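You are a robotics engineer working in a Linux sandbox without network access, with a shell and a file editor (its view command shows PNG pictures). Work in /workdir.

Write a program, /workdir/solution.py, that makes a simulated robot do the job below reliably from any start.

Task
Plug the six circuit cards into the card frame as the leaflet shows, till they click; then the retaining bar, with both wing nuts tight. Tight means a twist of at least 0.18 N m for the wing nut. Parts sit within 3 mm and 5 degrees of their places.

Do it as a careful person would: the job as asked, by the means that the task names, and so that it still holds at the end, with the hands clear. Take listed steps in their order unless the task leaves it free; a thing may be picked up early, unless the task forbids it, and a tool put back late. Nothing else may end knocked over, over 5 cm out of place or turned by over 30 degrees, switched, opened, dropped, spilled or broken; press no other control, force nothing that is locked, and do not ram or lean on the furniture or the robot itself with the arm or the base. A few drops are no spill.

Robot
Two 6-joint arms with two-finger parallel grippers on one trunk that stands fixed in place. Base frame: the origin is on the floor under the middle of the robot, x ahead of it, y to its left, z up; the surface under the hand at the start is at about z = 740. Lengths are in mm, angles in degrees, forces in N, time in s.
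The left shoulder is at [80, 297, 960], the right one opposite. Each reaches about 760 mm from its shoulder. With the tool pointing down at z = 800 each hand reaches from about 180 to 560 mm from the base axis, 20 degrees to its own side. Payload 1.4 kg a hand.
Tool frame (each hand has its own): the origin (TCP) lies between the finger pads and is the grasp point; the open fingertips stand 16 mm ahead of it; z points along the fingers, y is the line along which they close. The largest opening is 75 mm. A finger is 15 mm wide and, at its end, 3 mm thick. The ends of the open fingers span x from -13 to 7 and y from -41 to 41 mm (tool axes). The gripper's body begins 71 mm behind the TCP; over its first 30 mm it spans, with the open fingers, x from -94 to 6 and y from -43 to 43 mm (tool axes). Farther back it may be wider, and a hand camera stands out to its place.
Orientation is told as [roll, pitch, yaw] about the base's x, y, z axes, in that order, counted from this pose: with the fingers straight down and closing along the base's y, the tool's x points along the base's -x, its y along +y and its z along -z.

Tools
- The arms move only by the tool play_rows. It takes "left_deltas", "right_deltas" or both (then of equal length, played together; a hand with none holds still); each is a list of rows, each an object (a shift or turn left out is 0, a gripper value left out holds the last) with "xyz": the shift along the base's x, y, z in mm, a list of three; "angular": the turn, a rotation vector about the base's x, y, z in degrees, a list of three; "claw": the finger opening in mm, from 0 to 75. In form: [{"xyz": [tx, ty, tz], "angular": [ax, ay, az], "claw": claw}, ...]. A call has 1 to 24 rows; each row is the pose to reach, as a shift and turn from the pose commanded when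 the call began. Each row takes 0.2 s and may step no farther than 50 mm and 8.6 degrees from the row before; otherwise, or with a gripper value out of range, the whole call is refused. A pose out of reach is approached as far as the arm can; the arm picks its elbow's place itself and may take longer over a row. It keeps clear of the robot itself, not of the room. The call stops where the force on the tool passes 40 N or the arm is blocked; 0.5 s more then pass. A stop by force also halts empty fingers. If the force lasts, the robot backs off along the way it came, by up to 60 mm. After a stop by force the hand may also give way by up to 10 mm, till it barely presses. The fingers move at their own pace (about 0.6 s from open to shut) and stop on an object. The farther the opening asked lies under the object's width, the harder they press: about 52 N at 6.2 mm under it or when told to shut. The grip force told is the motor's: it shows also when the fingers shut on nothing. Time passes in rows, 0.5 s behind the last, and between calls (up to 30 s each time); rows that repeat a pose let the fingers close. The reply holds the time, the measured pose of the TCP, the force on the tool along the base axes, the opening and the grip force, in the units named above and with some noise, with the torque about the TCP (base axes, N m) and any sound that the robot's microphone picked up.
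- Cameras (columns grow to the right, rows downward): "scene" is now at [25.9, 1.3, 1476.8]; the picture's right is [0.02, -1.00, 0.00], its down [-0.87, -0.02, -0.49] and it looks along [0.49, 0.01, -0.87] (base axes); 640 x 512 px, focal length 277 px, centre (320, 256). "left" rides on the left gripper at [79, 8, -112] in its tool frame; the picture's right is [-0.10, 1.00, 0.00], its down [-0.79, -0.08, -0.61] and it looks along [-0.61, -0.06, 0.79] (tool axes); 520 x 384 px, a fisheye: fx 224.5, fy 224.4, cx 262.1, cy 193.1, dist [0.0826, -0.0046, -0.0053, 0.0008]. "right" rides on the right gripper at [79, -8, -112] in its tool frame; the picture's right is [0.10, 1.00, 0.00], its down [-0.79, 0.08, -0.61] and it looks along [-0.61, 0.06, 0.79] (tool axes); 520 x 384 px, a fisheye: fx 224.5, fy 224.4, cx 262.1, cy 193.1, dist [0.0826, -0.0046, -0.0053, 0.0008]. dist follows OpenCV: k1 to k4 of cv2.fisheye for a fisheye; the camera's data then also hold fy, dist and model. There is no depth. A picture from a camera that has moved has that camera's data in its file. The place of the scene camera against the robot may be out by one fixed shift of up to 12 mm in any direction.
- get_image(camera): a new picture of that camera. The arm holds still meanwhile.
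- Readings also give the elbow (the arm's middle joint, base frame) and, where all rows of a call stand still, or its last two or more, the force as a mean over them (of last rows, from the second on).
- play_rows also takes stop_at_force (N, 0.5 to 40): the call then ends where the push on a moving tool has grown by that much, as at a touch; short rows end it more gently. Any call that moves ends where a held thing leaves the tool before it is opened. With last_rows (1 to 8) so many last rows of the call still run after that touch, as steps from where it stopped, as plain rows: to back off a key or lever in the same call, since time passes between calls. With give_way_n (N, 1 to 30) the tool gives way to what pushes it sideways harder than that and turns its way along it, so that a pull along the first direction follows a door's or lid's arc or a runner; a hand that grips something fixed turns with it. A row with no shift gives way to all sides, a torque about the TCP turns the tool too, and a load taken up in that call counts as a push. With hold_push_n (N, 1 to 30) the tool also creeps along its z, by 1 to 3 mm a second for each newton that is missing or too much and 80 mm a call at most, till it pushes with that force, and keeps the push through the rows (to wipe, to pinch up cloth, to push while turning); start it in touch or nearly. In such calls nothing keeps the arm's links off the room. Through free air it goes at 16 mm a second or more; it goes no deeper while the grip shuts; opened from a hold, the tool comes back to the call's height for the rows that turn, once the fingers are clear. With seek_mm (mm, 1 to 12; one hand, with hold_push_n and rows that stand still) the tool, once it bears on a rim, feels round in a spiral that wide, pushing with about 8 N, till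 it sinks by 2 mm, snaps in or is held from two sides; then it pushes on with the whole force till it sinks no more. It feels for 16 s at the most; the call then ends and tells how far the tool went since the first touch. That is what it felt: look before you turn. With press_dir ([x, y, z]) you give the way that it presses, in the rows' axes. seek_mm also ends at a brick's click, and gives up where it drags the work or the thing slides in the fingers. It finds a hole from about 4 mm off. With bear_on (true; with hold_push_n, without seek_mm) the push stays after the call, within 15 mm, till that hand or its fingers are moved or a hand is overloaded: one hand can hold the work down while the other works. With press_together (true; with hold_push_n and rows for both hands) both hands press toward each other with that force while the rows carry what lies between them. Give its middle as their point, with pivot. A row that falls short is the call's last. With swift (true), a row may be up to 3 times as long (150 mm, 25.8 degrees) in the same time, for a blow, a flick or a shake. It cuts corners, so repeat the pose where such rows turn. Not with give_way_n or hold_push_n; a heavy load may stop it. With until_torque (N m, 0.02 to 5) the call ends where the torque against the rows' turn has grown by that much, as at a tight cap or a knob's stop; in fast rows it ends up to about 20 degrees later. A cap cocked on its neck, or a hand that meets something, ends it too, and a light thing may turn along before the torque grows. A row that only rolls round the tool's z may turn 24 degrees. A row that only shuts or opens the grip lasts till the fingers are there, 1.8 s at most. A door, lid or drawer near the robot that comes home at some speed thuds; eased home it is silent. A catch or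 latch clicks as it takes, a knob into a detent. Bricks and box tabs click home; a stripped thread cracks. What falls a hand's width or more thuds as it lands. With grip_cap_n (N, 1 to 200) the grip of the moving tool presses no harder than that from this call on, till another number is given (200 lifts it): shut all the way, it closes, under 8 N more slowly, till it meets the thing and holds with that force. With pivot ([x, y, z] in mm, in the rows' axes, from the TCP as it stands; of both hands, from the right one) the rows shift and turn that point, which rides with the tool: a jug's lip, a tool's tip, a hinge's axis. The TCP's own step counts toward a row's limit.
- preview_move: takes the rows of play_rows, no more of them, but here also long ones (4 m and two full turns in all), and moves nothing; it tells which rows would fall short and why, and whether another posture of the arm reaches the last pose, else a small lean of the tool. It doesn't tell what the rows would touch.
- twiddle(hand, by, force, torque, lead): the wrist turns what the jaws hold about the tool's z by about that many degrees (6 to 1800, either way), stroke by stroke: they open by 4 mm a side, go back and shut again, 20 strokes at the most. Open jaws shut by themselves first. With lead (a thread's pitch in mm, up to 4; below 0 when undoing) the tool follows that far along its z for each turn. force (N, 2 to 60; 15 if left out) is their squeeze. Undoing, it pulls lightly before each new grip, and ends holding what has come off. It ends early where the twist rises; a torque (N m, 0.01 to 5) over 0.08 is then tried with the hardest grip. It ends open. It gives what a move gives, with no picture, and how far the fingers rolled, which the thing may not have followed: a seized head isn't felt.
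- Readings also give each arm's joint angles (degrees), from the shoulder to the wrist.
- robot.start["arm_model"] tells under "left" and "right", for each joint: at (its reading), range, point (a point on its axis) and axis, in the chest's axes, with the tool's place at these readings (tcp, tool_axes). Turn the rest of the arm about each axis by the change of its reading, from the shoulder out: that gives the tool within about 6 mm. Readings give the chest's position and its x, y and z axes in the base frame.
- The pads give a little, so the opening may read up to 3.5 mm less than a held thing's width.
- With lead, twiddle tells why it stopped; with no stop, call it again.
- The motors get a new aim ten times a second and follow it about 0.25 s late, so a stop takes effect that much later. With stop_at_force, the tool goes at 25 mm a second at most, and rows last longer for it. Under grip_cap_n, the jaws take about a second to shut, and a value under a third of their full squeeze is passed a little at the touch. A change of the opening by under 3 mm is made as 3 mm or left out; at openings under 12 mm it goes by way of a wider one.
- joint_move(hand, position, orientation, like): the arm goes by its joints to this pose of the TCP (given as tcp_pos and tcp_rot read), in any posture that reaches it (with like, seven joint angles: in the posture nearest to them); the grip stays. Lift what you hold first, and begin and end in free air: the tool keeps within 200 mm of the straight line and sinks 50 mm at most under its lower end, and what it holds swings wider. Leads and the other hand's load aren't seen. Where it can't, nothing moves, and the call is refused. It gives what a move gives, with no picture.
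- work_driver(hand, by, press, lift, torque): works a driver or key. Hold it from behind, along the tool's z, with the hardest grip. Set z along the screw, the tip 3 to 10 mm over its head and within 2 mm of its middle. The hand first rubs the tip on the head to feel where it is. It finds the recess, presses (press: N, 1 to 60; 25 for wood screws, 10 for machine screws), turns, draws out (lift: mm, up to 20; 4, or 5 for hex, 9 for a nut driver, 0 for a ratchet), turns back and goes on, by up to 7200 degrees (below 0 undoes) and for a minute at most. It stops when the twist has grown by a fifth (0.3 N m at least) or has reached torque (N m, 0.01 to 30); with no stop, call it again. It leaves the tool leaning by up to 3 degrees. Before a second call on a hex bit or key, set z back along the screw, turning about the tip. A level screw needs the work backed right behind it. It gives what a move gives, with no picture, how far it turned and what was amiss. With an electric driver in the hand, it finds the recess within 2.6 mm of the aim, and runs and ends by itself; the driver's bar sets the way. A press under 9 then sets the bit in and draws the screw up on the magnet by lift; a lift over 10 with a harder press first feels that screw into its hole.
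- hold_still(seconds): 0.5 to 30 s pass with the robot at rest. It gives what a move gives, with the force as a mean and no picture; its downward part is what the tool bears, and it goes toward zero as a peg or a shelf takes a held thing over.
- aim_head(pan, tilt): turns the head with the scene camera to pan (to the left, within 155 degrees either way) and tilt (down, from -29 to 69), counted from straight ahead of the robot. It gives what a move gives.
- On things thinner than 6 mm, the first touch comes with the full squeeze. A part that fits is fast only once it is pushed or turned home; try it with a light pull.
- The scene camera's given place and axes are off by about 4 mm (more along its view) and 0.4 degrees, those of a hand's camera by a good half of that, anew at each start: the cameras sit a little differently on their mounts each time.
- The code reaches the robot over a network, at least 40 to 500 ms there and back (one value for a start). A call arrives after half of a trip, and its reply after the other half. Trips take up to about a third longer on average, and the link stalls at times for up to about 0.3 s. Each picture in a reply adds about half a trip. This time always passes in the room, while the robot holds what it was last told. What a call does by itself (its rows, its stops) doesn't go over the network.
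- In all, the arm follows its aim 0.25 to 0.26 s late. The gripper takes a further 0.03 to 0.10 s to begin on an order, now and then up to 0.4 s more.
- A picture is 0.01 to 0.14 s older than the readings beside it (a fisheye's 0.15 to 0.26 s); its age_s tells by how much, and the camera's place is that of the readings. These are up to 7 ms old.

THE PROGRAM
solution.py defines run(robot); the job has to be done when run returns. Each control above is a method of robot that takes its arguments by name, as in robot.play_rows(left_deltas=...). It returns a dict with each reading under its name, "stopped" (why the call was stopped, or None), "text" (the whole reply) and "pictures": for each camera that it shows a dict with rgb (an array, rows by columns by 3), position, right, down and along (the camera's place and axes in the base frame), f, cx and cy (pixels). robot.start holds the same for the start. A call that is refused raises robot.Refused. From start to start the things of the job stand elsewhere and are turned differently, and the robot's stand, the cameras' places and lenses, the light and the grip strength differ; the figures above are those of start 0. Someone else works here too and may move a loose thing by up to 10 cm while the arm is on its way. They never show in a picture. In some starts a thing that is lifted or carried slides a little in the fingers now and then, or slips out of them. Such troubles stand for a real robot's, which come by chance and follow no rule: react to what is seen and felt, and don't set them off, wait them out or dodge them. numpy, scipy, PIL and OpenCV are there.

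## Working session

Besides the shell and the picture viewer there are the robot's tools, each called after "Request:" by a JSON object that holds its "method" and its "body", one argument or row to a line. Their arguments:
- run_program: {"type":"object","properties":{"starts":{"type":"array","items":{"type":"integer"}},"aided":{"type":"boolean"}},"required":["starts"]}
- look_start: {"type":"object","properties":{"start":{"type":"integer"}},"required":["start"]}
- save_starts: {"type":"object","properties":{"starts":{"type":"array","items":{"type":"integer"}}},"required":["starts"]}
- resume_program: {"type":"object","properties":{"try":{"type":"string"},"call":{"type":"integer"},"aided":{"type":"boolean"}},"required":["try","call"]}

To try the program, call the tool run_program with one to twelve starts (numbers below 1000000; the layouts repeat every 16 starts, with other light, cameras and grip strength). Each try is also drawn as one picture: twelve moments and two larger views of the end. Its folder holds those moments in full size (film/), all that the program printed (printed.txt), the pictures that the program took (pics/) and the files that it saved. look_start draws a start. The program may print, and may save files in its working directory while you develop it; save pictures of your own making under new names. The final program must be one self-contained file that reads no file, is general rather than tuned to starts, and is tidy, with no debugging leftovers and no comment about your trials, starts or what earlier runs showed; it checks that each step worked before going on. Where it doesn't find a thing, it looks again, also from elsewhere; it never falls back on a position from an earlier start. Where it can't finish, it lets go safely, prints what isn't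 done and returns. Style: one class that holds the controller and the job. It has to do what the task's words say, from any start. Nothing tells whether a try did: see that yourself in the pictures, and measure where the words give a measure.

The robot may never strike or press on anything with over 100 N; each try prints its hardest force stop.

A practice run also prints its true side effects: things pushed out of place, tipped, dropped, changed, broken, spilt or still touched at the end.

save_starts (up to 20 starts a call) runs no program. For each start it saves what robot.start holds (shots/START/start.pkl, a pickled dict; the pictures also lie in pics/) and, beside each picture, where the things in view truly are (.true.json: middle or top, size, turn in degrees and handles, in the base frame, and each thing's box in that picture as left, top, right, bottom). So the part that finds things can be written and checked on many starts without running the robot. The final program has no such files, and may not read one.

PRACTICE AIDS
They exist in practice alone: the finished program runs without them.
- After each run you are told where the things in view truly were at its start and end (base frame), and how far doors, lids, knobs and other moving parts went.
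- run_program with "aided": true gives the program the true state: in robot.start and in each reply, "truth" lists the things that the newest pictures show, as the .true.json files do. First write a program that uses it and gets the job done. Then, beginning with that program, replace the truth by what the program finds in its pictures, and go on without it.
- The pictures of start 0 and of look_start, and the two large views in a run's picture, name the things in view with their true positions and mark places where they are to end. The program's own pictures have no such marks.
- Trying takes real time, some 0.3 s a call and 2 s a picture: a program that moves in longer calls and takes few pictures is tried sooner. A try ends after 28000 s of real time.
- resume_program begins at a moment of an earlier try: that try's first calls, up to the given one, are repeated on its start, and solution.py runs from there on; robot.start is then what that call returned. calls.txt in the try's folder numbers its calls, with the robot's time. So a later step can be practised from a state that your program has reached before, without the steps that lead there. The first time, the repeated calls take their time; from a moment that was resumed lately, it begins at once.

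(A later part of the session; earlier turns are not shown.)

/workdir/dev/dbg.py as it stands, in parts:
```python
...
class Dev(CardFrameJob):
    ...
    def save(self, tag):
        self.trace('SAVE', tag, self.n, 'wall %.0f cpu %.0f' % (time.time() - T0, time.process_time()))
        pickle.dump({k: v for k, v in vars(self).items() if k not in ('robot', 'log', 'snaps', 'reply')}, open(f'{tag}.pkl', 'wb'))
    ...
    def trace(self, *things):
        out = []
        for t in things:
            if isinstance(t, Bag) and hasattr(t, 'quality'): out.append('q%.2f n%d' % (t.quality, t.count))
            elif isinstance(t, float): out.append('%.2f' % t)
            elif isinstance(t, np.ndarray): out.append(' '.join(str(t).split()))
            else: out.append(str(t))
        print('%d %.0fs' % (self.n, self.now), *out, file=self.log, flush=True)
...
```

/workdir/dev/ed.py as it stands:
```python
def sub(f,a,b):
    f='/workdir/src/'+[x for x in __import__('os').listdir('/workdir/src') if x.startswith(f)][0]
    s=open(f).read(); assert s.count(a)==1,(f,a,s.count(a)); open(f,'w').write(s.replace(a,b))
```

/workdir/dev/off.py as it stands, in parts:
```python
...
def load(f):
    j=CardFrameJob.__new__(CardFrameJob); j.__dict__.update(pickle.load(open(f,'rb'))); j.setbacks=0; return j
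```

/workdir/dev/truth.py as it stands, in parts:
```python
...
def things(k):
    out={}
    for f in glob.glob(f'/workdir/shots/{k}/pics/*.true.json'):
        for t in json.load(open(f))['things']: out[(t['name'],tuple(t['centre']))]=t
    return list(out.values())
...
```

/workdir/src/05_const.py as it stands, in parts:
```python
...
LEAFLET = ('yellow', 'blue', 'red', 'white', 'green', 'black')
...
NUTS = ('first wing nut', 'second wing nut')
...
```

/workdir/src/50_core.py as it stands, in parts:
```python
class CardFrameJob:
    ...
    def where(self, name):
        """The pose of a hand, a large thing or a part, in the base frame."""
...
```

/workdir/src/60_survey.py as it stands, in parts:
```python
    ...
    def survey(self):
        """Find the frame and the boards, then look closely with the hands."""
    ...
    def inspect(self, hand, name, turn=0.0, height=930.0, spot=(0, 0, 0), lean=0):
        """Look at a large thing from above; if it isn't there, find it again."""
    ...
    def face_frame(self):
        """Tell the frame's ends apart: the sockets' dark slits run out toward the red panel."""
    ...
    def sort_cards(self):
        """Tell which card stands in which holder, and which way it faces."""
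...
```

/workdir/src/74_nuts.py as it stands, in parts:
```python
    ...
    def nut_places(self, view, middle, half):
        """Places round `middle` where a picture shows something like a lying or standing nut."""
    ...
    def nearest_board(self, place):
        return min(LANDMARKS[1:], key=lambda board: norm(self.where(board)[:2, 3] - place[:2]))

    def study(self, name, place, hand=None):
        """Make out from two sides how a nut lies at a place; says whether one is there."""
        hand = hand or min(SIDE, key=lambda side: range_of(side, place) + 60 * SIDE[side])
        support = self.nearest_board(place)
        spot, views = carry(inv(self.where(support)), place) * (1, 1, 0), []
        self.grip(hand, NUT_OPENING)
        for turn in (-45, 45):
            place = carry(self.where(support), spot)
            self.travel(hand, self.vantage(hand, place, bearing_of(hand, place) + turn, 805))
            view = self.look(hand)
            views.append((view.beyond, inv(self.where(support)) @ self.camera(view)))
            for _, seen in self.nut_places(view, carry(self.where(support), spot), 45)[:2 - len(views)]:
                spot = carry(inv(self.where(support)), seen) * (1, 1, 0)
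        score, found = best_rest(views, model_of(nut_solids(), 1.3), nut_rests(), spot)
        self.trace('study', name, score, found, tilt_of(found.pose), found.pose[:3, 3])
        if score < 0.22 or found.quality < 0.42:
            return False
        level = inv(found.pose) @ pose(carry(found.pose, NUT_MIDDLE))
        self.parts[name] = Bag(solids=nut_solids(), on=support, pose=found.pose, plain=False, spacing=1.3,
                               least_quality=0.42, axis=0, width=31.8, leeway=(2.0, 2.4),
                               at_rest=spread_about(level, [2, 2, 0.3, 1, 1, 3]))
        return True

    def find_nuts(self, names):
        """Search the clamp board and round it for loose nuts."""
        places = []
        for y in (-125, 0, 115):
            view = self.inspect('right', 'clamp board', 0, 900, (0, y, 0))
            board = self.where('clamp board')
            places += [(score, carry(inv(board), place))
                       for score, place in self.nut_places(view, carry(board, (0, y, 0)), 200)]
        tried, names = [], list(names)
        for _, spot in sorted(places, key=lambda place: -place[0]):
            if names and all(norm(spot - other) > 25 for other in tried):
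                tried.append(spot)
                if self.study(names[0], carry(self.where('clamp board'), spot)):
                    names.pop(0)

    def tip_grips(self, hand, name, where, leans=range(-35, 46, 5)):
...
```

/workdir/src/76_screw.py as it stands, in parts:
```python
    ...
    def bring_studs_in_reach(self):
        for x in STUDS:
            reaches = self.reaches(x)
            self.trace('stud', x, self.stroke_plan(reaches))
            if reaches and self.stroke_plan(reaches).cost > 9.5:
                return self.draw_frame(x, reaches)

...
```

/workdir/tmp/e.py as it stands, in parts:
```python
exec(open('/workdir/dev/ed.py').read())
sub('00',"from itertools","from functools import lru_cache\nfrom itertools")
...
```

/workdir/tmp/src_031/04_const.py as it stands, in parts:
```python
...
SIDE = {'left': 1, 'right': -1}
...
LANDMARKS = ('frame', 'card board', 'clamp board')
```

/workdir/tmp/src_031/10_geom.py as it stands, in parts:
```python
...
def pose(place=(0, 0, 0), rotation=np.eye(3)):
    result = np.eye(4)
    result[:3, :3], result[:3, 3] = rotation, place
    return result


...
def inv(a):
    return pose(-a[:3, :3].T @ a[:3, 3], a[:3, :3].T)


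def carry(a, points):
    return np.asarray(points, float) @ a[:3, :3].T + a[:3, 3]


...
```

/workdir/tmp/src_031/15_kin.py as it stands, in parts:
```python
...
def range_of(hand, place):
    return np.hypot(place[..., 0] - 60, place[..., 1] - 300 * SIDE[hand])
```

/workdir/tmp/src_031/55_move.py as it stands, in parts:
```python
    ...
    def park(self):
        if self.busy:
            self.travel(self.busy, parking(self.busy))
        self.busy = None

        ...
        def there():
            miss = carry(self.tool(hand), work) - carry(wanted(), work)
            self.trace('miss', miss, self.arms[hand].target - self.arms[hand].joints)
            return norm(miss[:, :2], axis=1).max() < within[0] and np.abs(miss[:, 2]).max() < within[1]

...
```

```bash
cd /workdir && cat src/76_screw.py src/80_job.py dev/dbg.py dev/xall.py dev/xnuts.py dev/mk.sh dev/t.sh dev/truth.py dev/rp.py dev/ed.py
```

```text
    # -------------------------------------------------------------- working at the studs

    def on_stud(self, x, height, heading, lean):
        """The tool's pose round a nut that is at this height on a stud."""
        wings = carry(self.where('frame'), np.add((x, 0, height), NUT_WINGS))
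        return pinch(wings, heading, lean, 7.5) @ pose((0.8, 0, 0))

    def reaches(self, x):
        """For each hand and lean, how awkward the hand is at a stud of the full frame, by heading."""
        frame, reaches = self.where('frame'), {}
        blocks = self.obstacles(but=NUTS) + [block(frame, (-128, 128), (-9, 9), (0, NUT_SEAT)),
                                             block(frame, (-96, 96), (-38, 38), (0, CARD_HOME + CARD_TOP))]
        for hand, lean in product(SIDE, range(0, 46, 5)):
            turns = wrap(HEADINGS - bearing_of(hand, carry(frame, (x, 0, 0))))
            costs = np.abs(turns) / 120 + lean / 20 + [
                awkwardness(hand, self.on_stud(x, NUT_SEAT, heading, lean), 22, NUT_OPENING, blocks)
                for heading in HEADINGS]
            if costs.min() < IMPOSSIBLE:
                reaches[hand, lean] = costs
        return reaches

    def stroke_plan(self, reaches):
        """The hand, lean, first heading and sweep of the best strokes at a stud."""
        plans = [Bag(cost=costs[np.arange(k - sweep // 10, k + 1)].max() + 3 * (sweep == 90) + self.whim(),
                     hand=hand, lean=lean, first=HEADINGS[k], sweep=sweep)
                 for ((hand, lean), costs), sweep, k in product(reaches.items(), (90, 180), range(len(HEADINGS)))]
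        return min(plans, key=lambda plan: plan.cost, default=Bag(cost=IMPOSSIBLE))

    def draw_frame(self, x, reaches):
        """Draw the frame a little way by one post, half lifting it, toward the middle of the bench."""
        (hand, lean), costs = min(reaches.items(), key=lambda reach: reach[1].min())

        def wanted():
            return self.on_stud(x, POST_TOP - 24, HEADINGS[costs.argmin()], lean)

        self.grip(hand, NUT_OPENING)
        self.travel(hand, raised(wanted(), 45))
        self.look(hand)
        self.home_in(hand, wanted, lambda: self.look(hand), [(0, 0, 10)], (2.0, 3.0), 20)
        self.grip(hand, 0)
        start = self.tool(hand)
        way = unit((BENCH_MIDDLE - start[:3, 3]) * (1, 1, 0))
        force = 3 * way + (0, 0, 10)
        self.press(hand, force)
        for lead in range(10, 101, 5):
            self.follow(hand, [arm_joints(hand, shifted(start, lead * way))], [force])
            self.trace('drawn', lead, self.tool(hand)[:3, 3] - start[:3, 3], self.reply.get(hand + '_contact_force'))
            if (self.tool(hand) - start)[:3, 3] @ way > FRAME_DRAW or self.arms[hand].adrift:
                break
        moved = (self.tool(hand) - start)[:3, 3] * (1, 1, 0)
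        self.follow(hand, [arm_joints(hand, shifted(start, moved))] * 5, np.linspace(force, 0, 5))
        self.grip(hand, NUT_OPENING)
        self.glide(hand, raised(self.arms[hand].goal, 45), 8)
        self.relocate('frame', shifted(self.where('frame'), moved))
        self.inspect(hand, 'frame')

    def bring_studs_in_reach(self):
        for x in STUDS:
            reaches = self.reaches(x)
            self.trace('stud', x, self.stroke_plan(reaches))
            if reaches and self.stroke_plan(reaches).cost > 9.5:
                return self.draw_frame(x, reaches)

    def twist(self, hand):
        """The clockwise torque about the vertical, by the reading and by how far the joints trail."""
        arm = self.arms[hand]
        jacobian = arm_jacobian(hand, arm.joints)
        jacobian[:3] = np.degrees(jacobian[:3]) / 1000
        lag = np.degrees(jacobian.T / JOINT_STIFFNESS[:, None])
        likely = np.diag(np.square([1.5, 1.5, 2.0, 0.04, 0.04, 0.6]))
        noise = np.diag(np.square([0.15, 0.4, 0.5, 0.5, 0.25, 0.2]))
        wrench = likely @ lag.T @ np.linalg.solve(lag @ likely @ lag.T + noise, arm.target - arm.joints)
        self.trace('twist', -wrench[5], arm.torque[2], arm.opening)
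        return (arm.torque[2] - wrench[5]) / 2

    def watch_nut(self, hand, name):
        """Look at a nut on a stud and correct its turn; returns the height at which it shows."""
        nut, view = self.parts[name], self.look(hand)
        found = self.refit(view, name, [0.5, 0.5, 1.0, 0.5, 0.5, 4], (4, 3))
        if found.quality < nut.least_quality + 0.18:
            turns = [flat(0, 0, 0, turn) for turn in range(-75, 91, 15) if turn]
            other = self.refit(view, name, [0.5, 0.5, 1.5, 0.5, 0.5, 90], (4, 3), turns)
            found = other if other.quality > found.quality + 0.06 else found
        self.trace('nut', found, found.pose[:3, 3], nut.pose[2, 3], yaw_of(self.where('frame') @ found.pose))
        turn = yaw_of(inv(nut.pose) @ found.pose)
        if abs(turn) > 6:
            nut.pose = nut.pose @ flat(0, 0, 0, turn)
        return found.pose[2, 3]

    def screw(self, name, x, plan):
        """Turn a nut down its stud, gripping it by the wing tips or the hub; says whether it ends tight."""
        hand, nut = plan.hand, self.parts[name]
        heading, twists, total = plan.first, [0.05], 0.0

        def tool(heading):
            return self.on_stud(x, nut.pose[2, 3], heading, plan.lean)

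        def start():
            return min(plan.first + 8 - (plan.first + 8 - yaw_of(self.where(name))) % 90, plan.first + 2)

        def by_tips():
            return abs(wrap(start() - yaw_of(self.where(name)), 180)) > 45

        def swing(start, end, step, height):
            headings = np.linspace(start, end, int(abs(end - start) / step) + 2)[1:]
            self.follow(hand, [arm_joints(hand, raised(tool(h), height)) for h in headings])

        self.grip(hand, NUT_OPENING)
        self.travel(hand, raised(tool(heading), 22))
        self.watch_nut(hand, name)
        while total < self.limit:
            if start() - heading > 30:
                swing(heading, start() - 15, 8, 6)
            self.home_in(hand, lambda: tool(start()), lambda: by_tips() and self.watch_nut(hand, name),
                         [(0, -15, 9), (0, 15, 9)], (2.3, 2.0), 5)
            heading, end = start(), plan.first - (plan.sweep if by_tips() else 90)
            width = self.grip(hand, 0)
            self.trace('GRIP', by_tips(), width, heading - plan.first, total, step_of(inv(tool(heading)) @ self.tool(hand)))
            if width < 8:
                self.grip(hand, NUT_OPENING)
                raise LookupError(f'the {name} is not on its stud')
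            before, extra = self.tool(hand), 0.0
            while heading > end + 1 and extra < TIGHT:
                free_run = (nut.pose[2, 3] - NUT_SEAT - 0.2) / PITCH * 360 + yaw_of(self.tool(hand) @ inv(before))
                step = min(heading - end, max(free_run, 20) if extra < 0.09 else 5)
                swing(heading, heading - step, 7, -1.5)
                heading -= step
                twists.append(self.twist(hand))
                extra = twists[-1] - np.median(twists)
            turn = wrap(yaw_of(self.tool(hand) @ inv(before)) + 90) - 90
            total -= turn
            nut.pose = nut.pose @ flat(0, 0, max(turn * PITCH / 360, NUT_SEAT - nut.pose[2, 3]), turn)
            self.grip(hand, NUT_OPENING)
            if extra >= TIGHT and self.watch_nut(hand, name) < NUT_SEAT + 1.8:
                self.trace('TIGHT', total, extra)
                self.glide(hand, raised(self.arms[hand].goal, 22), 8)
                return True
        return self.limit < 3000

    def fasten(self, name):
        """One go at a wing nut; says whether it is tight."""
        x = STUDS[NUTS.index(name)]
        if name not in self.parts:
            self.find_nuts([nut for nut in NUTS if nut not in self.parts])
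        if name not in self.parts:
            raise RuntimeError(f'the {name} is not to be seen')
        nut, reaches = self.parts[name], self.reaches(x)
        plan = self.stroke_plan(reaches)
        self.trace('plan', plan)
        if plan.cost >= IMPOSSIBLE:
            raise RuntimeError('a stud is out of reach')
        if nut.on != 'frame':
            move = self.next_move(name, reaches)
            self.trace('MOVE', move.hand, move.onto_stud, move.cost, move.target[:3, 3], tilt_of(move.target), arm_joints(move.hand, self.where(name) @ move.grip).round())
            if nut.on not in SIDE:
                self.take(move.hand, name, move.grip, NUT_OPENING, 25)
            if not move.onto_stud:
                self.set_down(name, move.grip, move.target)
                if not self.study(name, self.where(name)[:3, 3]):
                    raise LookupError(f'the {name} did not stay where it was put')
                return False

            def place(height):
                return flat(*carry(self.where('frame'), (x, 0, height)), yaw_of(move.target @ nut.pose))

            if not self.thread(name, place, [(0, 0, 0)]):
                return False
            self.let_go(name, 'frame', NUT_OPENING, place(NUT_LOOSE))
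        return self.screw(name, x, plan)
    # -------------------------------------------------------------- the job

    def recover(self, name):
        """Find a part again that is not where it was believed to be."""
        raise RuntimeError('no recovery yet')

    def persist(self, step, name):
        self.setbacks = 0
        for _ in range(10):
            try:
                if step(name):
                    return
            except LookupError as trouble:
                self.trace('LOST', repr(trouble))
                self.recover(name)
            except RuntimeError as trouble:
                self.trace('SETBACK', repr(trouble))
                self.setbacks += 1
        raise RuntimeError(f'the {name} will not go in its place')

    def work(self):
        steps = ([(self.plug_card, colour) for colour in LEAFLET] + [(self.lay_bar, 'bar')]
                 + [(self.fasten, nut) for nut in NUTS])
        self.survey()
        self.face_frame()
        self.bring_studs_in_reach()
        self.sort_cards()
        while steps:
            self.save('before ' + steps[0][1])
            self.persist(*steps[0])
            steps.pop(0)
        self.park()

import pickle, time, os
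np.set_printoptions(precision=2, suppress=True, linewidth=220)
T0 = time.time()
class Dev(CardFrameJob):
    def __init__(self, robot, load=None):
        if load:
            if isinstance(load, str): load = [load]
            self.__dict__.update(min((pickle.load(open(l, 'rb')) for l in load), key=lambda d: abs(d['now'] - robot.start['time']))); self.robot = robot
            self.log = open('trace.txt', 'w'); self.snaps = []
            return
        self.log = open('trace.txt', 'w'); self.n = 0; self.pic = 0; self.now = robot.start['time']; self.snaps = []
        super().__init__(robot)
    def save(self, tag):
        self.trace('SAVE', tag, self.n, 'wall %.0f cpu %.0f' % (time.time() - T0, time.process_time()))
        pickle.dump({k: v for k, v in vars(self).items() if k not in ('robot', 'log', 'snaps', 'reply')}, open(f'{tag}.pkl', 'wb'))
    def call(self, name, **k):
        self.n += 1
        r = super().call(name, **k); self.now = r.get('time', self.now); self.reply = r
        if name == 'get_image': self.pic = self.n; self.trace('PIC', k['camera'])
        if name == 'preview_move': return r
        if r.get('stopped'): self.trace('STOPPED', r['stopped'])
        for line in r['text'].split('\n'):
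            if not line.startswith(('left_', 'right_', 'time', 'chest', 'head', 'picture')) and 'joints allow' not in line and 'taken' not in line and 'stops so far' not in line and line.strip(): self.trace('TEXT', line[:300])
        return r
    def look(self, hand):
        v = super().look(hand); self.snap(hand)
        for t in self.reply.get('truth', []):
            key = t['name'] + (str(t.get('id', '')) if 'nut' in t['name'] else ''); seen = self.__dict__.setdefault('truths', {})
            now = (*t['centre'], t.get('yaw', 0), t.get('tilt', 0))
            if not any(np.abs(np.subtract(now, old)).max() < 2.5 for old in seen.get(key, [])[-2 if 'nut' in key else -1:]):
                if key in seen: self.trace('TRUTH', t['name'], now)
                seen.setdefault(key, []).append(now)
        return v
    def snap(self, hand):
        import copy
        self.snaps.append(dict(n=self.pic, hand=hand, state=self.state.copy(), doubt=self.doubt.copy(), walls=self.walls,
            arms={h: copy.deepcopy(vars(a)) for h, a in self.arms.items()}, parts={k: copy.deepcopy({a: b for a, b in vars(p).items() if a != 'solids'}) for k, p in self.parts.items()}))
    def trace(self, *things):
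        out = []
        for t in things:
            if isinstance(t, Bag) and hasattr(t, 'quality'): out.append('q%.2f n%d' % (t.quality, t.count))
            elif isinstance(t, float): out.append('%.2f' % t)
            elif isinstance(t, np.ndarray): out.append(' '.join(str(t).split()))
            else: out.append(str(t))
        print('%d %.0fs' % (self.n, self.now), *out, file=self.log, flush=True)
    def dump(self):
        pickle.dump(self.snaps, open('snaps.pkl', 'wb'))
def run(robot):
    job = Dev(robot, globals().get('LOAD'))
    try:
        main(job)
    except Exception:
        import traceback; traceback.print_exc(); print(traceback.format_exc(), file=job.log, flush=True)
    finally:
        job.trace('END wall %.0f cpu %.0f' % (time.time() - T0, time.process_time())); job.dump()
def main(j):
    j.work(); print('ALL DONE')
import glob as _g
def main(j):
    j.setbacks=0
    for name in NUTS:
        if name in j.parts and j.parts[name].on=='frame' and j.parts[name].pose[2,3]<NUT_SEAT+0.5: continue
        j.save('before '+name); j.persist(j.fasten,name)
    j.park(); print('ALL DONE')
LOAD=_g.glob('/workdir/runs/030_start*/before first*.pkl')
#!/bin/bash
cd /workdir; cat src/[0-8]*.py dev/dbg.py dev/$1.py > solution.py; python3 -c "import ast;ast.parse(open('solution.py').read())"
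#!/bin/bash
# usage: t.sh RUN [extra exclude regex]
grep -vE "PIC|route -?0.0|sight c|${2:-zzzz}" /workdir/runs/$1*/trace.txt -h | cut -c1-${W:-170}
"""Offline job set up from the saved truth of a layout."""
exec(open('/workdir/dev/off.py').read())
import json
L={0:((412,32,-55),(391,292),(395,-247)),1:((443,101,168),(437,314),(415,-202)),2:((442,33,-131),(491,278),(476,-236)),3:((495,-63,-50),(489,185),(493,-324)),4:((402,-33,83),(501,224),(477,-276)),5:((304,74,-33),(316,318),(348,-161)),6:((395,10,162),(386,239),(370,-316)),7:((462,-70,97),(493,181),(491,-321)),8:((426,61,148),(443,308),(425,-208)),9:((452,140,-175),(497,323),(490,-170)),10:((392,-31,-115),(423,236),(424,-284)),11:((527,-30,-9),(532,170),(521,-316)),12:((365,-87,-23),(382,156),(394,-337)),13:((469,80,-27),(497,307),(471,-207)),14:((469,-125,-9),(476,101),(479,-345)),15:((427,31,-70),(434,292),(448,-249))}
def things(k):
    out={}
    for f in glob.glob(f'/workdir/shots/{k}/pics/*.true.json'):
        for t in json.load(open(f))['things']: out[(t['name'],tuple(t['centre']))]=t
    return list(out.values())
def setup(k,f='/workdir/runs/030_start48/before yellow.pkl'):
    j=load(f); T=things(k); by={t['name']:t for t in T}; fr,cb,cl=L[k]
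    j.state[48:51]=fr; j.state[51:53]=cb; j.state[54:56]=cl; j.state[53]=j.state[56]=-90
    for name,key in (('card board','slotted board'),('clamp board','clamp board')):
        if key in by: j.state[STATE[name][2]]=by[key]['yaw']
    j.front,j.back,j.side=min(cb[0],cl[0])-140,(cb[0]+cl[0])/2+235,cl[1]-200
    j.walls[0]=block(pose(),(j.back,1200),(-900,900),(0,TABLE+270)); j.walls[1]=block(pose(),(0,900),(-1000,j.side),(0,TABLE+110))
    j.T=T
    return j
"""Replay helper: rebuild job state and view for each look of a run."""
exec(open('/workdir/dev/lib.py').read())
import os, copy
_src=''.join(open(f).read() for f in sorted(glob.glob('/workdir/src/[5-8]*.py')))
exec(_src)
def pics_of(run):
    d=glob.glob(f'/workdir/runs/{run}*')[0]
    ns=[int(l.split()[0]) for l in open(d+'/trace.txt') if ' PIC ' in l]
    fs=[f for f in sorted(glob.glob(d+'/pics/*.png'),key=lambda f:int(os.path.basename(f).split('_')[0])) if not os.path.basename(f).startswith('000')]
    return d,dict(zip(ns,fs[-len(ns):]))
def picture(f):
    j=json.load(open(f[:-4]+'.json')); j['rgb']=cv2.imread(f)[...,::-1]; return j
def replay(run,n):
    d,P=pics_of(run)
    s=[s for s in pickle.load(open(d+'/snaps.pkl','rb')) if s['n']==n][-1]
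    j=CardFrameJob.__new__(CardFrameJob); j.random=np.random.default_rng(0)
    j.state,j.doubt,j.walls=s['state'],s['doubt'],s['walls']; j.arms={h:Bag(**a) for h,a in s['arms'].items()}
    j.bodies={'frame':frame_solids(),'card board':card_board_solids(),'clamp board':clamp_board_solids()}
    j.parts={k:Bag(**p,solids=bar_solids() if k=='bar' else nut_solids() if 'nut' in k else card_solids(k if p['plain'] else 'unknown')) for k,p in s['parts'].items()}
    v=view_of(picture(P[n])); v.hand=h=s['hand']; v.sighted=set()
    j.screen(v)
    return j,v
def zoom(v,crop,sc,g=0.8):
    im=(255*(np.clip(v.raw,0,255)/255.)**g).astype(np.uint8)[...,::-1]
    im=cv2.resize(im[crop[1]:crop[3],crop[0]:crop[2]],None,fx=sc,fy=sc,interpolation=cv2.INTER_CUBIC)
    return im[::-1,::-1].copy()
def sub(f,a,b):
    f='/workdir/src/'+[x for x in __import__('os').listdir('/workdir/src') if x.startswith(f)][0]
    s=open(f).read(); assert s.count(a)==1,(f,a,s.count(a)); open(f,'w').write(s.replace(a,b))
```

```bash
cd /workdir && ls shots shots/1/pics && python3 - <<'E'
import json
d=json.load(open('/workdir/shots/1/pics/000_scene.true.json'))
for t in d['things']: print({k:v for k,v in t.items()})
print(d.keys())
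E
cat dev/lib.py | head -100; cat dev/off.py; ls runs
```

```text
shots:
0
1
10
11
12
13
14
15
2
3
4
5
6
7
8
9

shots/1/pics:
000_left.json
000_left.png
000_left.true.json
000_right.json
000_right.png
000_right.true.json
000_scene.json
000_scene.png
000_scene.true.json
{'name': 'card frame', 'centre': [443.0, 101.0, 804.0], 'size': [256.0, 125.0, 127.0], 'yaw': 168.0, 'tilt': 0, 'foot_top_z': [740.0, 867.0], 'box': [291, 208, 355, 293]}
{'name': 'retaining bar', 'centre': [414.0, -167.0, 765.0], 'size': [256.0, 18.0, 7.0], 'yaw': 0.0, 'tilt': 0, 'foot_top_z': [762.0, 769.0], 'box': [397, 281, 406, 315]}
{'name': 'yellow circuit card', 'centre': [467.0, 311.0, 789.0], 'size': [15.0, 76.0, 78.0], 'yaw': -91.0, 'tilt': 2, 'foot_top_z': [750.0, 828.0], 'box': [261, 217, 272, 244]}
{'name': 'blue circuit card', 'centre': [347.0, 262.0, 789.0], 'size': [15.0, 76.0, 78.0], 'yaw': -91.0, 'tilt': 2, 'foot_top_z': [750.0, 828.0], 'box': [262, 249, 274, 277]}
{'name': 'red circuit card', 'centre': [467.0, 266.0, 789.0], 'size': [15.0, 76.0, 78.0], 'yaw': 89.0, 'tilt': 2, 'foot_top_z': [750.0, 828.0], 'box': [274, 220, 285, 247]}
{'name': 'white circuit card', 'centre': [348.0, 362.0, 789.0], 'size': [15.0, 76.0, 78.0], 'yaw': -91.0, 'tilt': 2, 'foot_top_z': [750.0, 828.0], 'box': [231, 242, 246, 269]}
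{'name': 'green circuit card', 'centre': [468.0, 361.0, 789.0], 'size': [15.0, 76.0, 78.0], 'yaw': -91.0, 'tilt': 2, 'foot_top_z': [750.0, 828.0], 'box': [247, 214, 259, 240]}
{'name': 'black circuit card', 'centre': [347.0, 312.0, 789.0], 'size': [15.0, 76.0, 78.0], 'yaw': -91.0, 'tilt': 2, 'foot_top_z': [750.0, 828.0], 'box': [246, 245, 260, 273]}
{'name': 'wing nut', 'centre': [534.0, -208.0, 756.0], 'size': [32.0, 12.0, 19.0], 'yaw': -78.0, 'tilt': 90, 'foot_top_z': [750.0, 762.0], 'box': [412, 246, 421, 252]}
{'name': 'wing nut', 'centre': [464.0, -244.0, 756.0], 'size': [32.0, 12.0, 19.0], 'yaw': -142.0, 'tilt': 90, 'foot_top_z': [750.0, 762.0], 'box': [422, 265, 430, 274]}
{'name': 'clamp board', 'centre': [415.0, -202.0, 751.0], 'size': [170.0, 310.0, 22.0], 'yaw': -90.0, 'tilt': 0, 'foot_top_z': [740.0, 762.0], 'box': [381, 242, 439, 334]}
{'name': 'slotted board', 'centre': [437.0, 314.0, 753.0], 'size': [170.0, 310.0, 26.0], 'yaw': -91.0, 'tilt': 0, 'foot_top_z': [740.0, 766.0], 'box': [225, 207, 301, 289]}
dict_keys(['time_s', 'things'])
import numpy as np, cv2, pickle, glob, json, time, sys
from types import SimpleNamespace as Bag
from numpy.linalg import norm
from scipy.spatial.transform import Rotation
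np.set_printoptions(precision=2, suppress=True, linewidth=200)
for _f in sorted(glob.glob('/workdir/src/[0-4]*.py')): exec(open(_f).read())
def overlay(view, items, sc=3, crop=None, g=0.8):
    im=(255*(np.clip(view.raw,0,255)/255.)**g).astype(np.uint8)[...,::-1].copy()
    im[view.free<0.5]//=2
    H,W=im.shape[:2]
    im=cv2.resize(im,None,fx=sc,fy=sc,interpolation=cv2.INTER_CUBIC); allp=[]
    for k,(model,seen) in enumerate(items):
        idx,px,n=visible_edges(view,model,seen); allp.append(px)
        for p in (px+0.5)*sc-0.5:
            cv2.circle(im,tuple(np.round(p*8).astype(int)),6,[(255,255,0),(255,0,255),(0,255,255)][k%3],-1,cv2.LINE_AA,3)
    if crop is None:
        a=np.vstack(allp); lo=np.maximum(a.min(0)-8,0).astype(int); hi=np.minimum(a.max(0)+8,[W,H]).astype(int); crop=(*lo,*hi)
    im=im[int(crop[1]*sc):int(crop[3]*sc),int(crop[0]*sc):int(crop[2]*sc)]
    return im[::-1,::-1].copy() if view.dist is not None else im
def sheet(ims,cols,out='/workdir/tmp/m.png',maxw=1600):
    rows=[]
    for r in range(0,len(ims),cols):
        h=max(i.shape[0] for i in ims[r:r+cols]); rows.append(np.hstack([np.pad(i,((0,h-i.shape[0]+2),(0,2),(0,0))) for i in ims[r:r+cols]]))
    w=max(r.shape[1] for r in rows); im=np.vstack([np.pad(r,((0,0),(0,w-r.shape[1]),(0,0))) for r in rows])
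    s=min(1,maxw/w,maxw/im.shape[0]); cv2.imwrite(out,cv2.resize(im,None,fx=s,fy=s,interpolation=cv2.INTER_AREA))
def load(run):
    out=[]
    for tag,cam,r in pickle.load(open(glob.glob(f'/workdir/runs/{run}*/log.pkl')[0],'rb')):
        v=view_of(r['pictures'][cam]); v.tag=tag; v.hand=cam; v.r=r
        if cam!='scene' and cam+'_tcp_pos' in r:
            v.tool=pose(r[cam+'_tcp_pos'],Rotation.from_euler('xyz',r[cam+'_tcp_rot'],degrees=True).as_matrix()@np.diag([-1.,1,-1])); v.opening=r[cam+'_gripper_width']
        out.append(v)
    return out
def bundle(build, P, free, shots, spans=(5,3,3,2,2), spacing=2.0, spread=(15,15,15,4,4,4), verbose=True):
    """shots: Bag(views=[(view,to_cam)], pose, arg). Schur-eliminated shape fit."""
    P=dict(P)
    for span in spans:
        cache={}
        def mods(arg):
            if arg not in cache:
                M=model_of(build(P,*arg),spacing); D=[]
                for k in free:
                    for eps in (1e-3,-1e-3,1e-5):
                        M2=model_of(build({**P,k:P[k]+eps},*arg),spacing)
                        if M2.points.shape==M.points.shape: break
                    D.append((M2.points-M.points)/eps if M2.points.shape==M.points.shape else 0*M.points)
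                cache[arg]=(M,np.stack(D,-1))
            return cache[arg]
        H=np.eye(len(free))*0.3; g=np.zeros(len(free)); qs=[]; rs=[]
        for s in shots:
            args=getattr(s,'args',None) or [getattr(s,'arg',())]*len(s.views)
            sp=np.array(getattr(s,'spread',spread),float)
            for it in range(3):
                Js=[];Ks=[];ms=[];ws=[];tw=0
                for (v,tc),arg in zip(s.views,args):
                    M,D=mods(arg); e=edge_evidence(v,M,tc@s.pose,span)
                    if e is None: continue
                    J,m,w=edge_terms(v,e,tc@s.pose,max(0.4*span,0.7)); Js.append(J);ms.append(m);ws.append(w);Ks.append(np.einsum('nd,ndk->nk',J[:,:3],D[e.index])); tw+=e.weight.sum()
                J,K,m,w=map(np.concatenate,(Js,Ks,ms,ws))
                A=(J.T*w)@J+np.diag(sp**-2.); b=(J.T*w)@m
                if hasattr(s,'prior'): b=b-np.diag(sp**-2.)@step_of(inv(s.prior)@s.pose)
                s.A,s.B,s.b=A,(J.T*w)@K,b
                if it<2: s.pose=s.pose@nudge(np.linalg.solve(A,b))
            H+=(K.T*w)@K-s.B.T@np.linalg.solve(A,s.B); g+=(K.T*w)@m-s.B.T@np.linalg.solve(A,b)
            s.quality=w.sum()/tw; qs.append(s.quality); rs.append(np.sqrt((w*m*m).sum()/w.sum()))
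        d=np.linalg.solve(H,g)
        for s in shots: s.pose=s.pose@nudge(np.linalg.solve(s.A,s.b-s.B@d))
        for k,x in zip(free,d): P[k]=P[k]+x
        if verbose: print(span,'q %.3f rms %.3f'%(np.mean(qs),np.mean(rs)),'step %.2f'%np.abs(d).max())
    print({k:round(float(x),2) for k,x in P.items()})
    return P
def start_views(i):
    s=pickle.load(open(f'/workdir/shots/{i}/start.pkl','rb')); out={}
    for cam,p in s['pictures'].items():
        v=view_of(p); v.hand=cam; v.r=s; out[cam]=v
        if cam!='scene': v.tool=pose(s[cam+'_tcp_pos'],Rotation.from_euler('xyz',s[cam+'_tcp_rot'],degrees=True).as_matrix()@np.diag([-1.,1,-1])); v.opening=s[cam+'_gripper_width']
    return out
def truth(i):
    T={}
    for c in ['scene','left','right']:
        for t in json.load(open(f'/workdir/shots/{i}/pics/000_{c}.true.json'))['things']: T[(t['name'],tuple(t['centre']))]=t
    return list(T.values())
def calib(v):
    M=model_of([blind(box((-400,300),(-400,400),(150,151),'mat'))]+finger_solids(v.hand,v.opening),1.5)
    w=Bag(**vars(v)); w.free=v.free.copy(); w.free[245:]=0
    f=fit_edges([(w,inv(v.pose)@v.tool)],M,np.eye(4),[2.3,2.3,2.3,.25,.25,.25])
    return inv(f.pose)@inv(v.tool)@v.pose
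def prep(V,start):
    mounts={h:calib(start_views(start)[h]) for h in('left','right')}
    for v in V:
        if v.hand!='scene':
            v.mount=mounts[v.hand]; v.pose=v.tool@v.mount; hide_gripper(v,v.hand,v.opening,v.mount)
    return V
"""Offline: load a saved job state."""
import pickle,glob,time,sys
exec(''.join(open(f).read() for f in sorted(glob.glob('/workdir/src/[0-8]*.py'))))
np.set_printoptions(precision=1,suppress=True,linewidth=200)
def load(f):
    j=CardFrameJob.__new__(CardFrameJob); j.__dict__.update(pickle.load(open(f,'rb'))); j.setbacks=0; return j
002_start3
003_start3
004_start0
005_start0
006_start0
007_start0
008_start15
008_start6
009_start0
009_start6
010_start1
010_start2
011_start0
011_start5
012_start0
013_start0
014_start0
015_start0
015_start5
016_start0
016_start5
017_start16
017_start18
017_start19
017_start21
017_start25
017_start27
017_start28
017_start30
017_start31
017_start38
018_start28
018_start30
019_start28
019_start30
020_start28
021_start28
022_start28
023_start28
024_start28
025_start30
026_start30
027_start0
027_start5
028_start0
028_start5
029_start48
029_start50
030_start48
030_start50
031_start48
032_start48
```

```bash
cd /workdir && grep -l -i leaflet dev/*.py; python3 - <<'E'
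import cv2,numpy as np
ims=[cv2.imread(f'/workdir/shots/{k}/pics/000_scene.png')[90:250,220:420] for k in range(16)]
ims=[cv2.resize(i,None,fx=2,fy=2,interpolation=cv2.INTER_CUBIC) for i in ims]
cv2.imwrite('/workdir/tmp/m.png',np.vstack([np.hstack(ims[r*4:r*4+4]) for r in range(4)]))
E
```

```text
dev/e1.py
dev/x3.py
```

View /workdir/tmp/m.png

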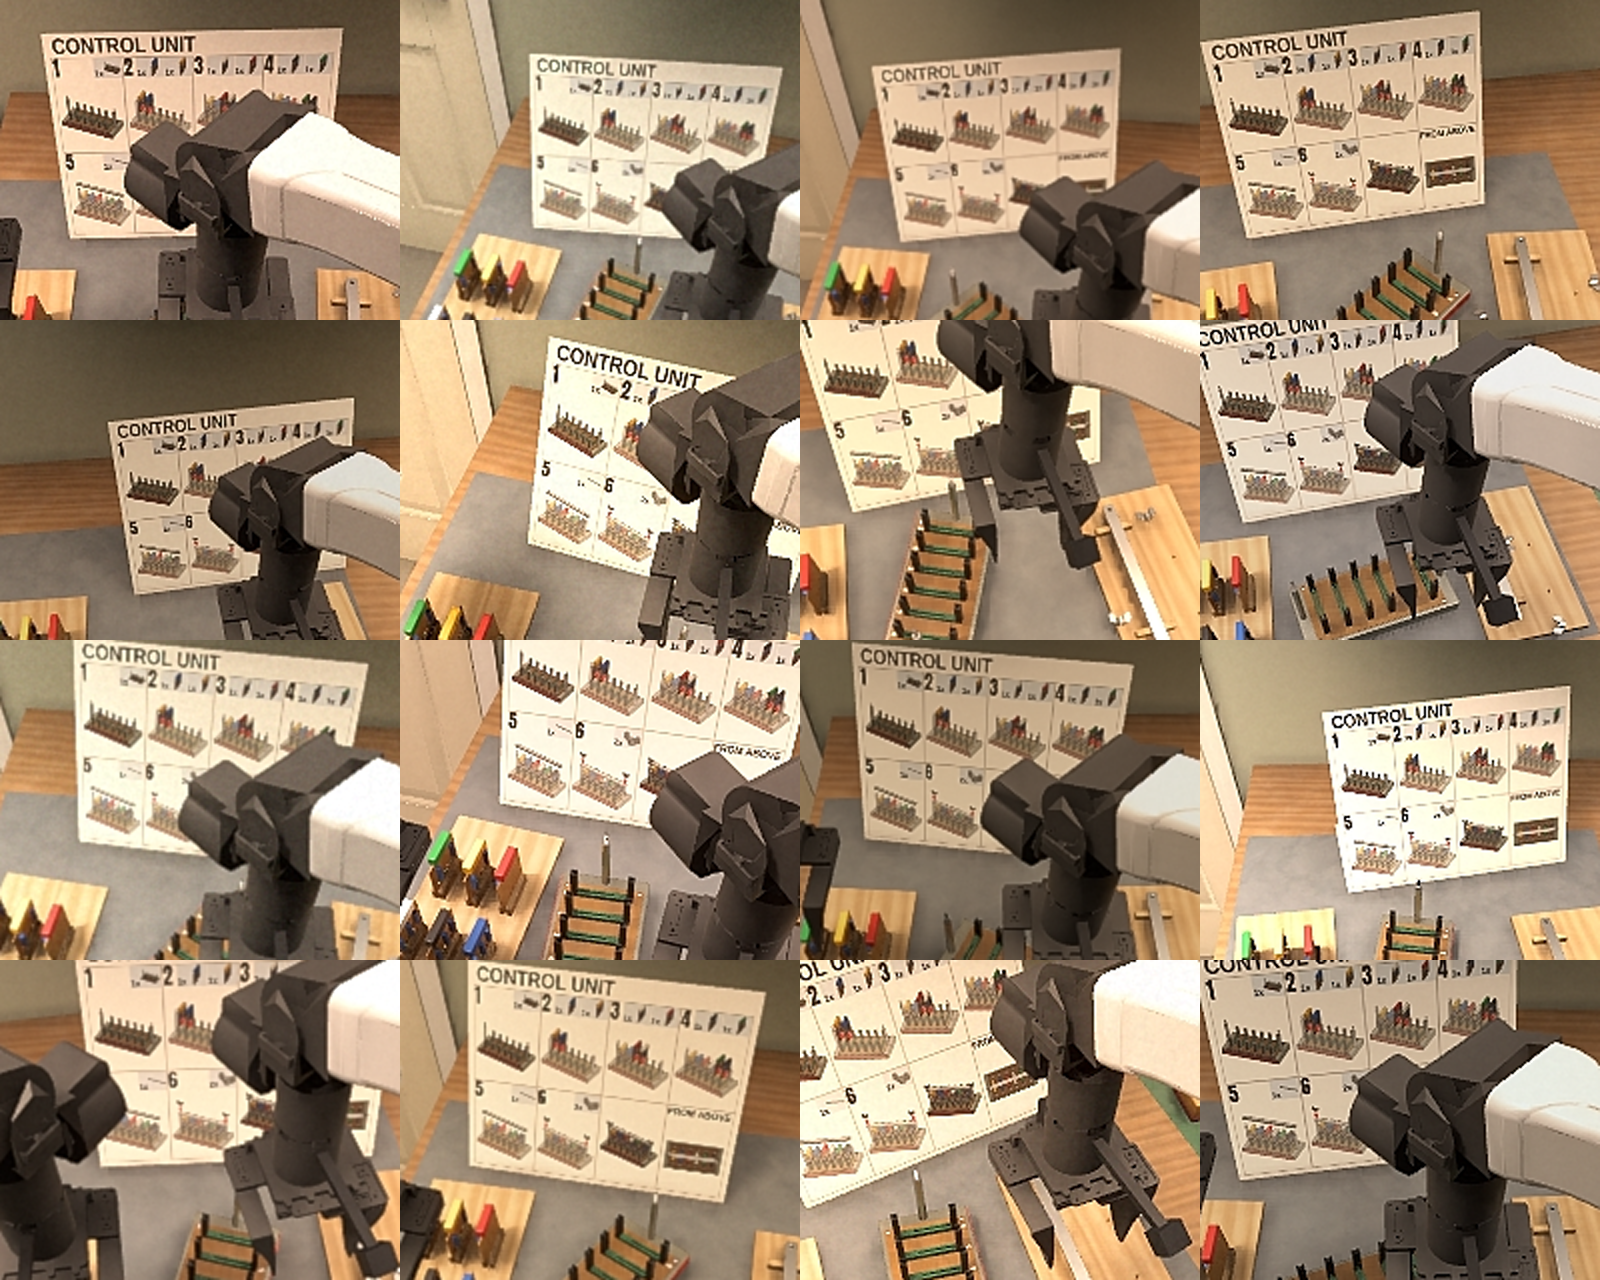

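```bash
cd /workdir && cat > src/80_job.py <<'E'

    # -------------------------------------------------------------- the job

    def recover(self, name):
        """Find a part again that is not where it was believed to be."""
        part, place = self.parts[name], self.where(name)[:3, 3]
        if name in NUTS:
            del self.parts[name]
            return self.find_nuts([name], place)
        if part.on in SIDE:
            raise SystemError('no recovery yet')
        self.inspect(self.busy, part.on, spot=part.pose[:3, 3])

    def persist(self, step, name):
        self.setbacks, lost = 0, False
        for _ in range(10):
            try:
                if lost:
                    lost = self.recover(name)
                if step(name):
                    return
            except LookupError as trouble:
                self.trace('LOST', repr(trouble))
                lost = True
            except RuntimeError as trouble:
                self.trace('SETBACK', repr(trouble))
                self.setbacks += 1
        raise RuntimeError(f'the {name} will not go in its place')

    def work(self):
        steps = ([(self.plug_card, colour) for colour in LEAFLET] + [(self.lay_bar, 'bar')]
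                 + [(self.fasten, nut) for nut in NUTS])
        self.survey()
        self.face_frame()
        self.bring_studs_in_reach()
        self.sort_cards()
        while steps:
            self.save('before ' + steps[0][1])
            self.persist(*steps[0])
            steps.pop(0)
        self.park()
E
python3 - <<'E'
exec(open('/workdir/dev/ed.py').read())
sub('74','''    def find_nuts(self, names):
        """Search the clamp board and round it for loose nuts."""
        places = []
        for y in (-125, 0, 115):
            view = self.inspect('right', 'clamp board', 0, 900, (0, y, 0))
            board = self.where('clamp board')
            places += [(score, carry(inv(board), place))
                       for score, place in self.nut_places(view, carry(board, (0, y, 0)), 200)]
        tried, names = [], list(names)
        for _, spot in sorted(places, key=lambda place: -place[0]):
            if names and all(norm(spot - other) > 25 for other in tried):
                tried.append(spot)
                if self.study(names[0], carry(self.where('clamp board'), spot)):
                    names.pop(0)
''','''    def find_nuts(self, names, near=None):
        """Search for loose nuts: near a place, then round the clamp board, then round the other things."""
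        rounds = [[('clamp board', (0, y, 0)) for y in (-125, 0, 115)],
                  [('frame', (x, y, 0)) for x, y in ((-150, 0), (0, 110), (150, 0), (0, -110))],
                  [('card board', (0, y, 0)) for y in (-125, 115)]]
        if near is not None:
            mark = min(LANDMARKS, key=lambda name: norm(self.where(name)[:2, 3] - near[:2]))
            rounds.insert(0, [(mark, carry(inv(self.where(mark)), near))])
        tried = [self.where(name)[:2, 3] for name in NUTS if name in self.parts]
        for lookouts in rounds:
            places = []
            for mark, spot in lookouts:
                view = self.inspect(self.nearest_hand(carry(self.where(mark), spot)), mark, 0, 900, spot)
                places += [(score, mark, carry(inv(self.where(mark)), place))
                           for score, place in self.nut_places(view, carry(self.where(mark), spot), 200)]
            for _, mark, spot in sorted(places, key=lambda place: -place[0])[:6]:
                place = carry(self.where(mark), spot)
                if all(norm(place[:2] - other) > 25 for other in tried):
                    tried.append(place[:2])
                    if self.study(names[0], place):
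                        names = names[1:]
                    if not names:
                        return
''')
sub('74','''    def study(self, name, place, hand=None):
        """Make out from two sides how a nut lies at a place; says whether one is there."""
        hand = hand or min(SIDE, key=lambda side: range_of(side, place) + 60 * SIDE[side])
        support = self.nearest_board(place)
''','''    def nearest_hand(self, place):
        return min(SIDE, key=lambda hand: range_of(hand, place) + 60 * SIDE[hand])

    def study(self, name, place):
        """Make out from two sides how a nut lies at a place; says whether one is there."""
        hand, support = self.nearest_hand(place), self.nearest_board(place)
''')
s=open('/workdir/dev/dbg.py').read()
s=s.replace("        self.n += 1\n","        self.n += 1\n        if self.now > globals().get('CAP', 2500): raise TimeoutError('cap')\n")
open('/workdir/dev/dbg.py','w').write(s)
E
cat > dev/xshort.py <<'E'
CAP=1150
def main(j):
    j.limit=150; j.work(); print('ALL DONE')
E
dev/mk.sh xshort
```

```text
(no output)
```

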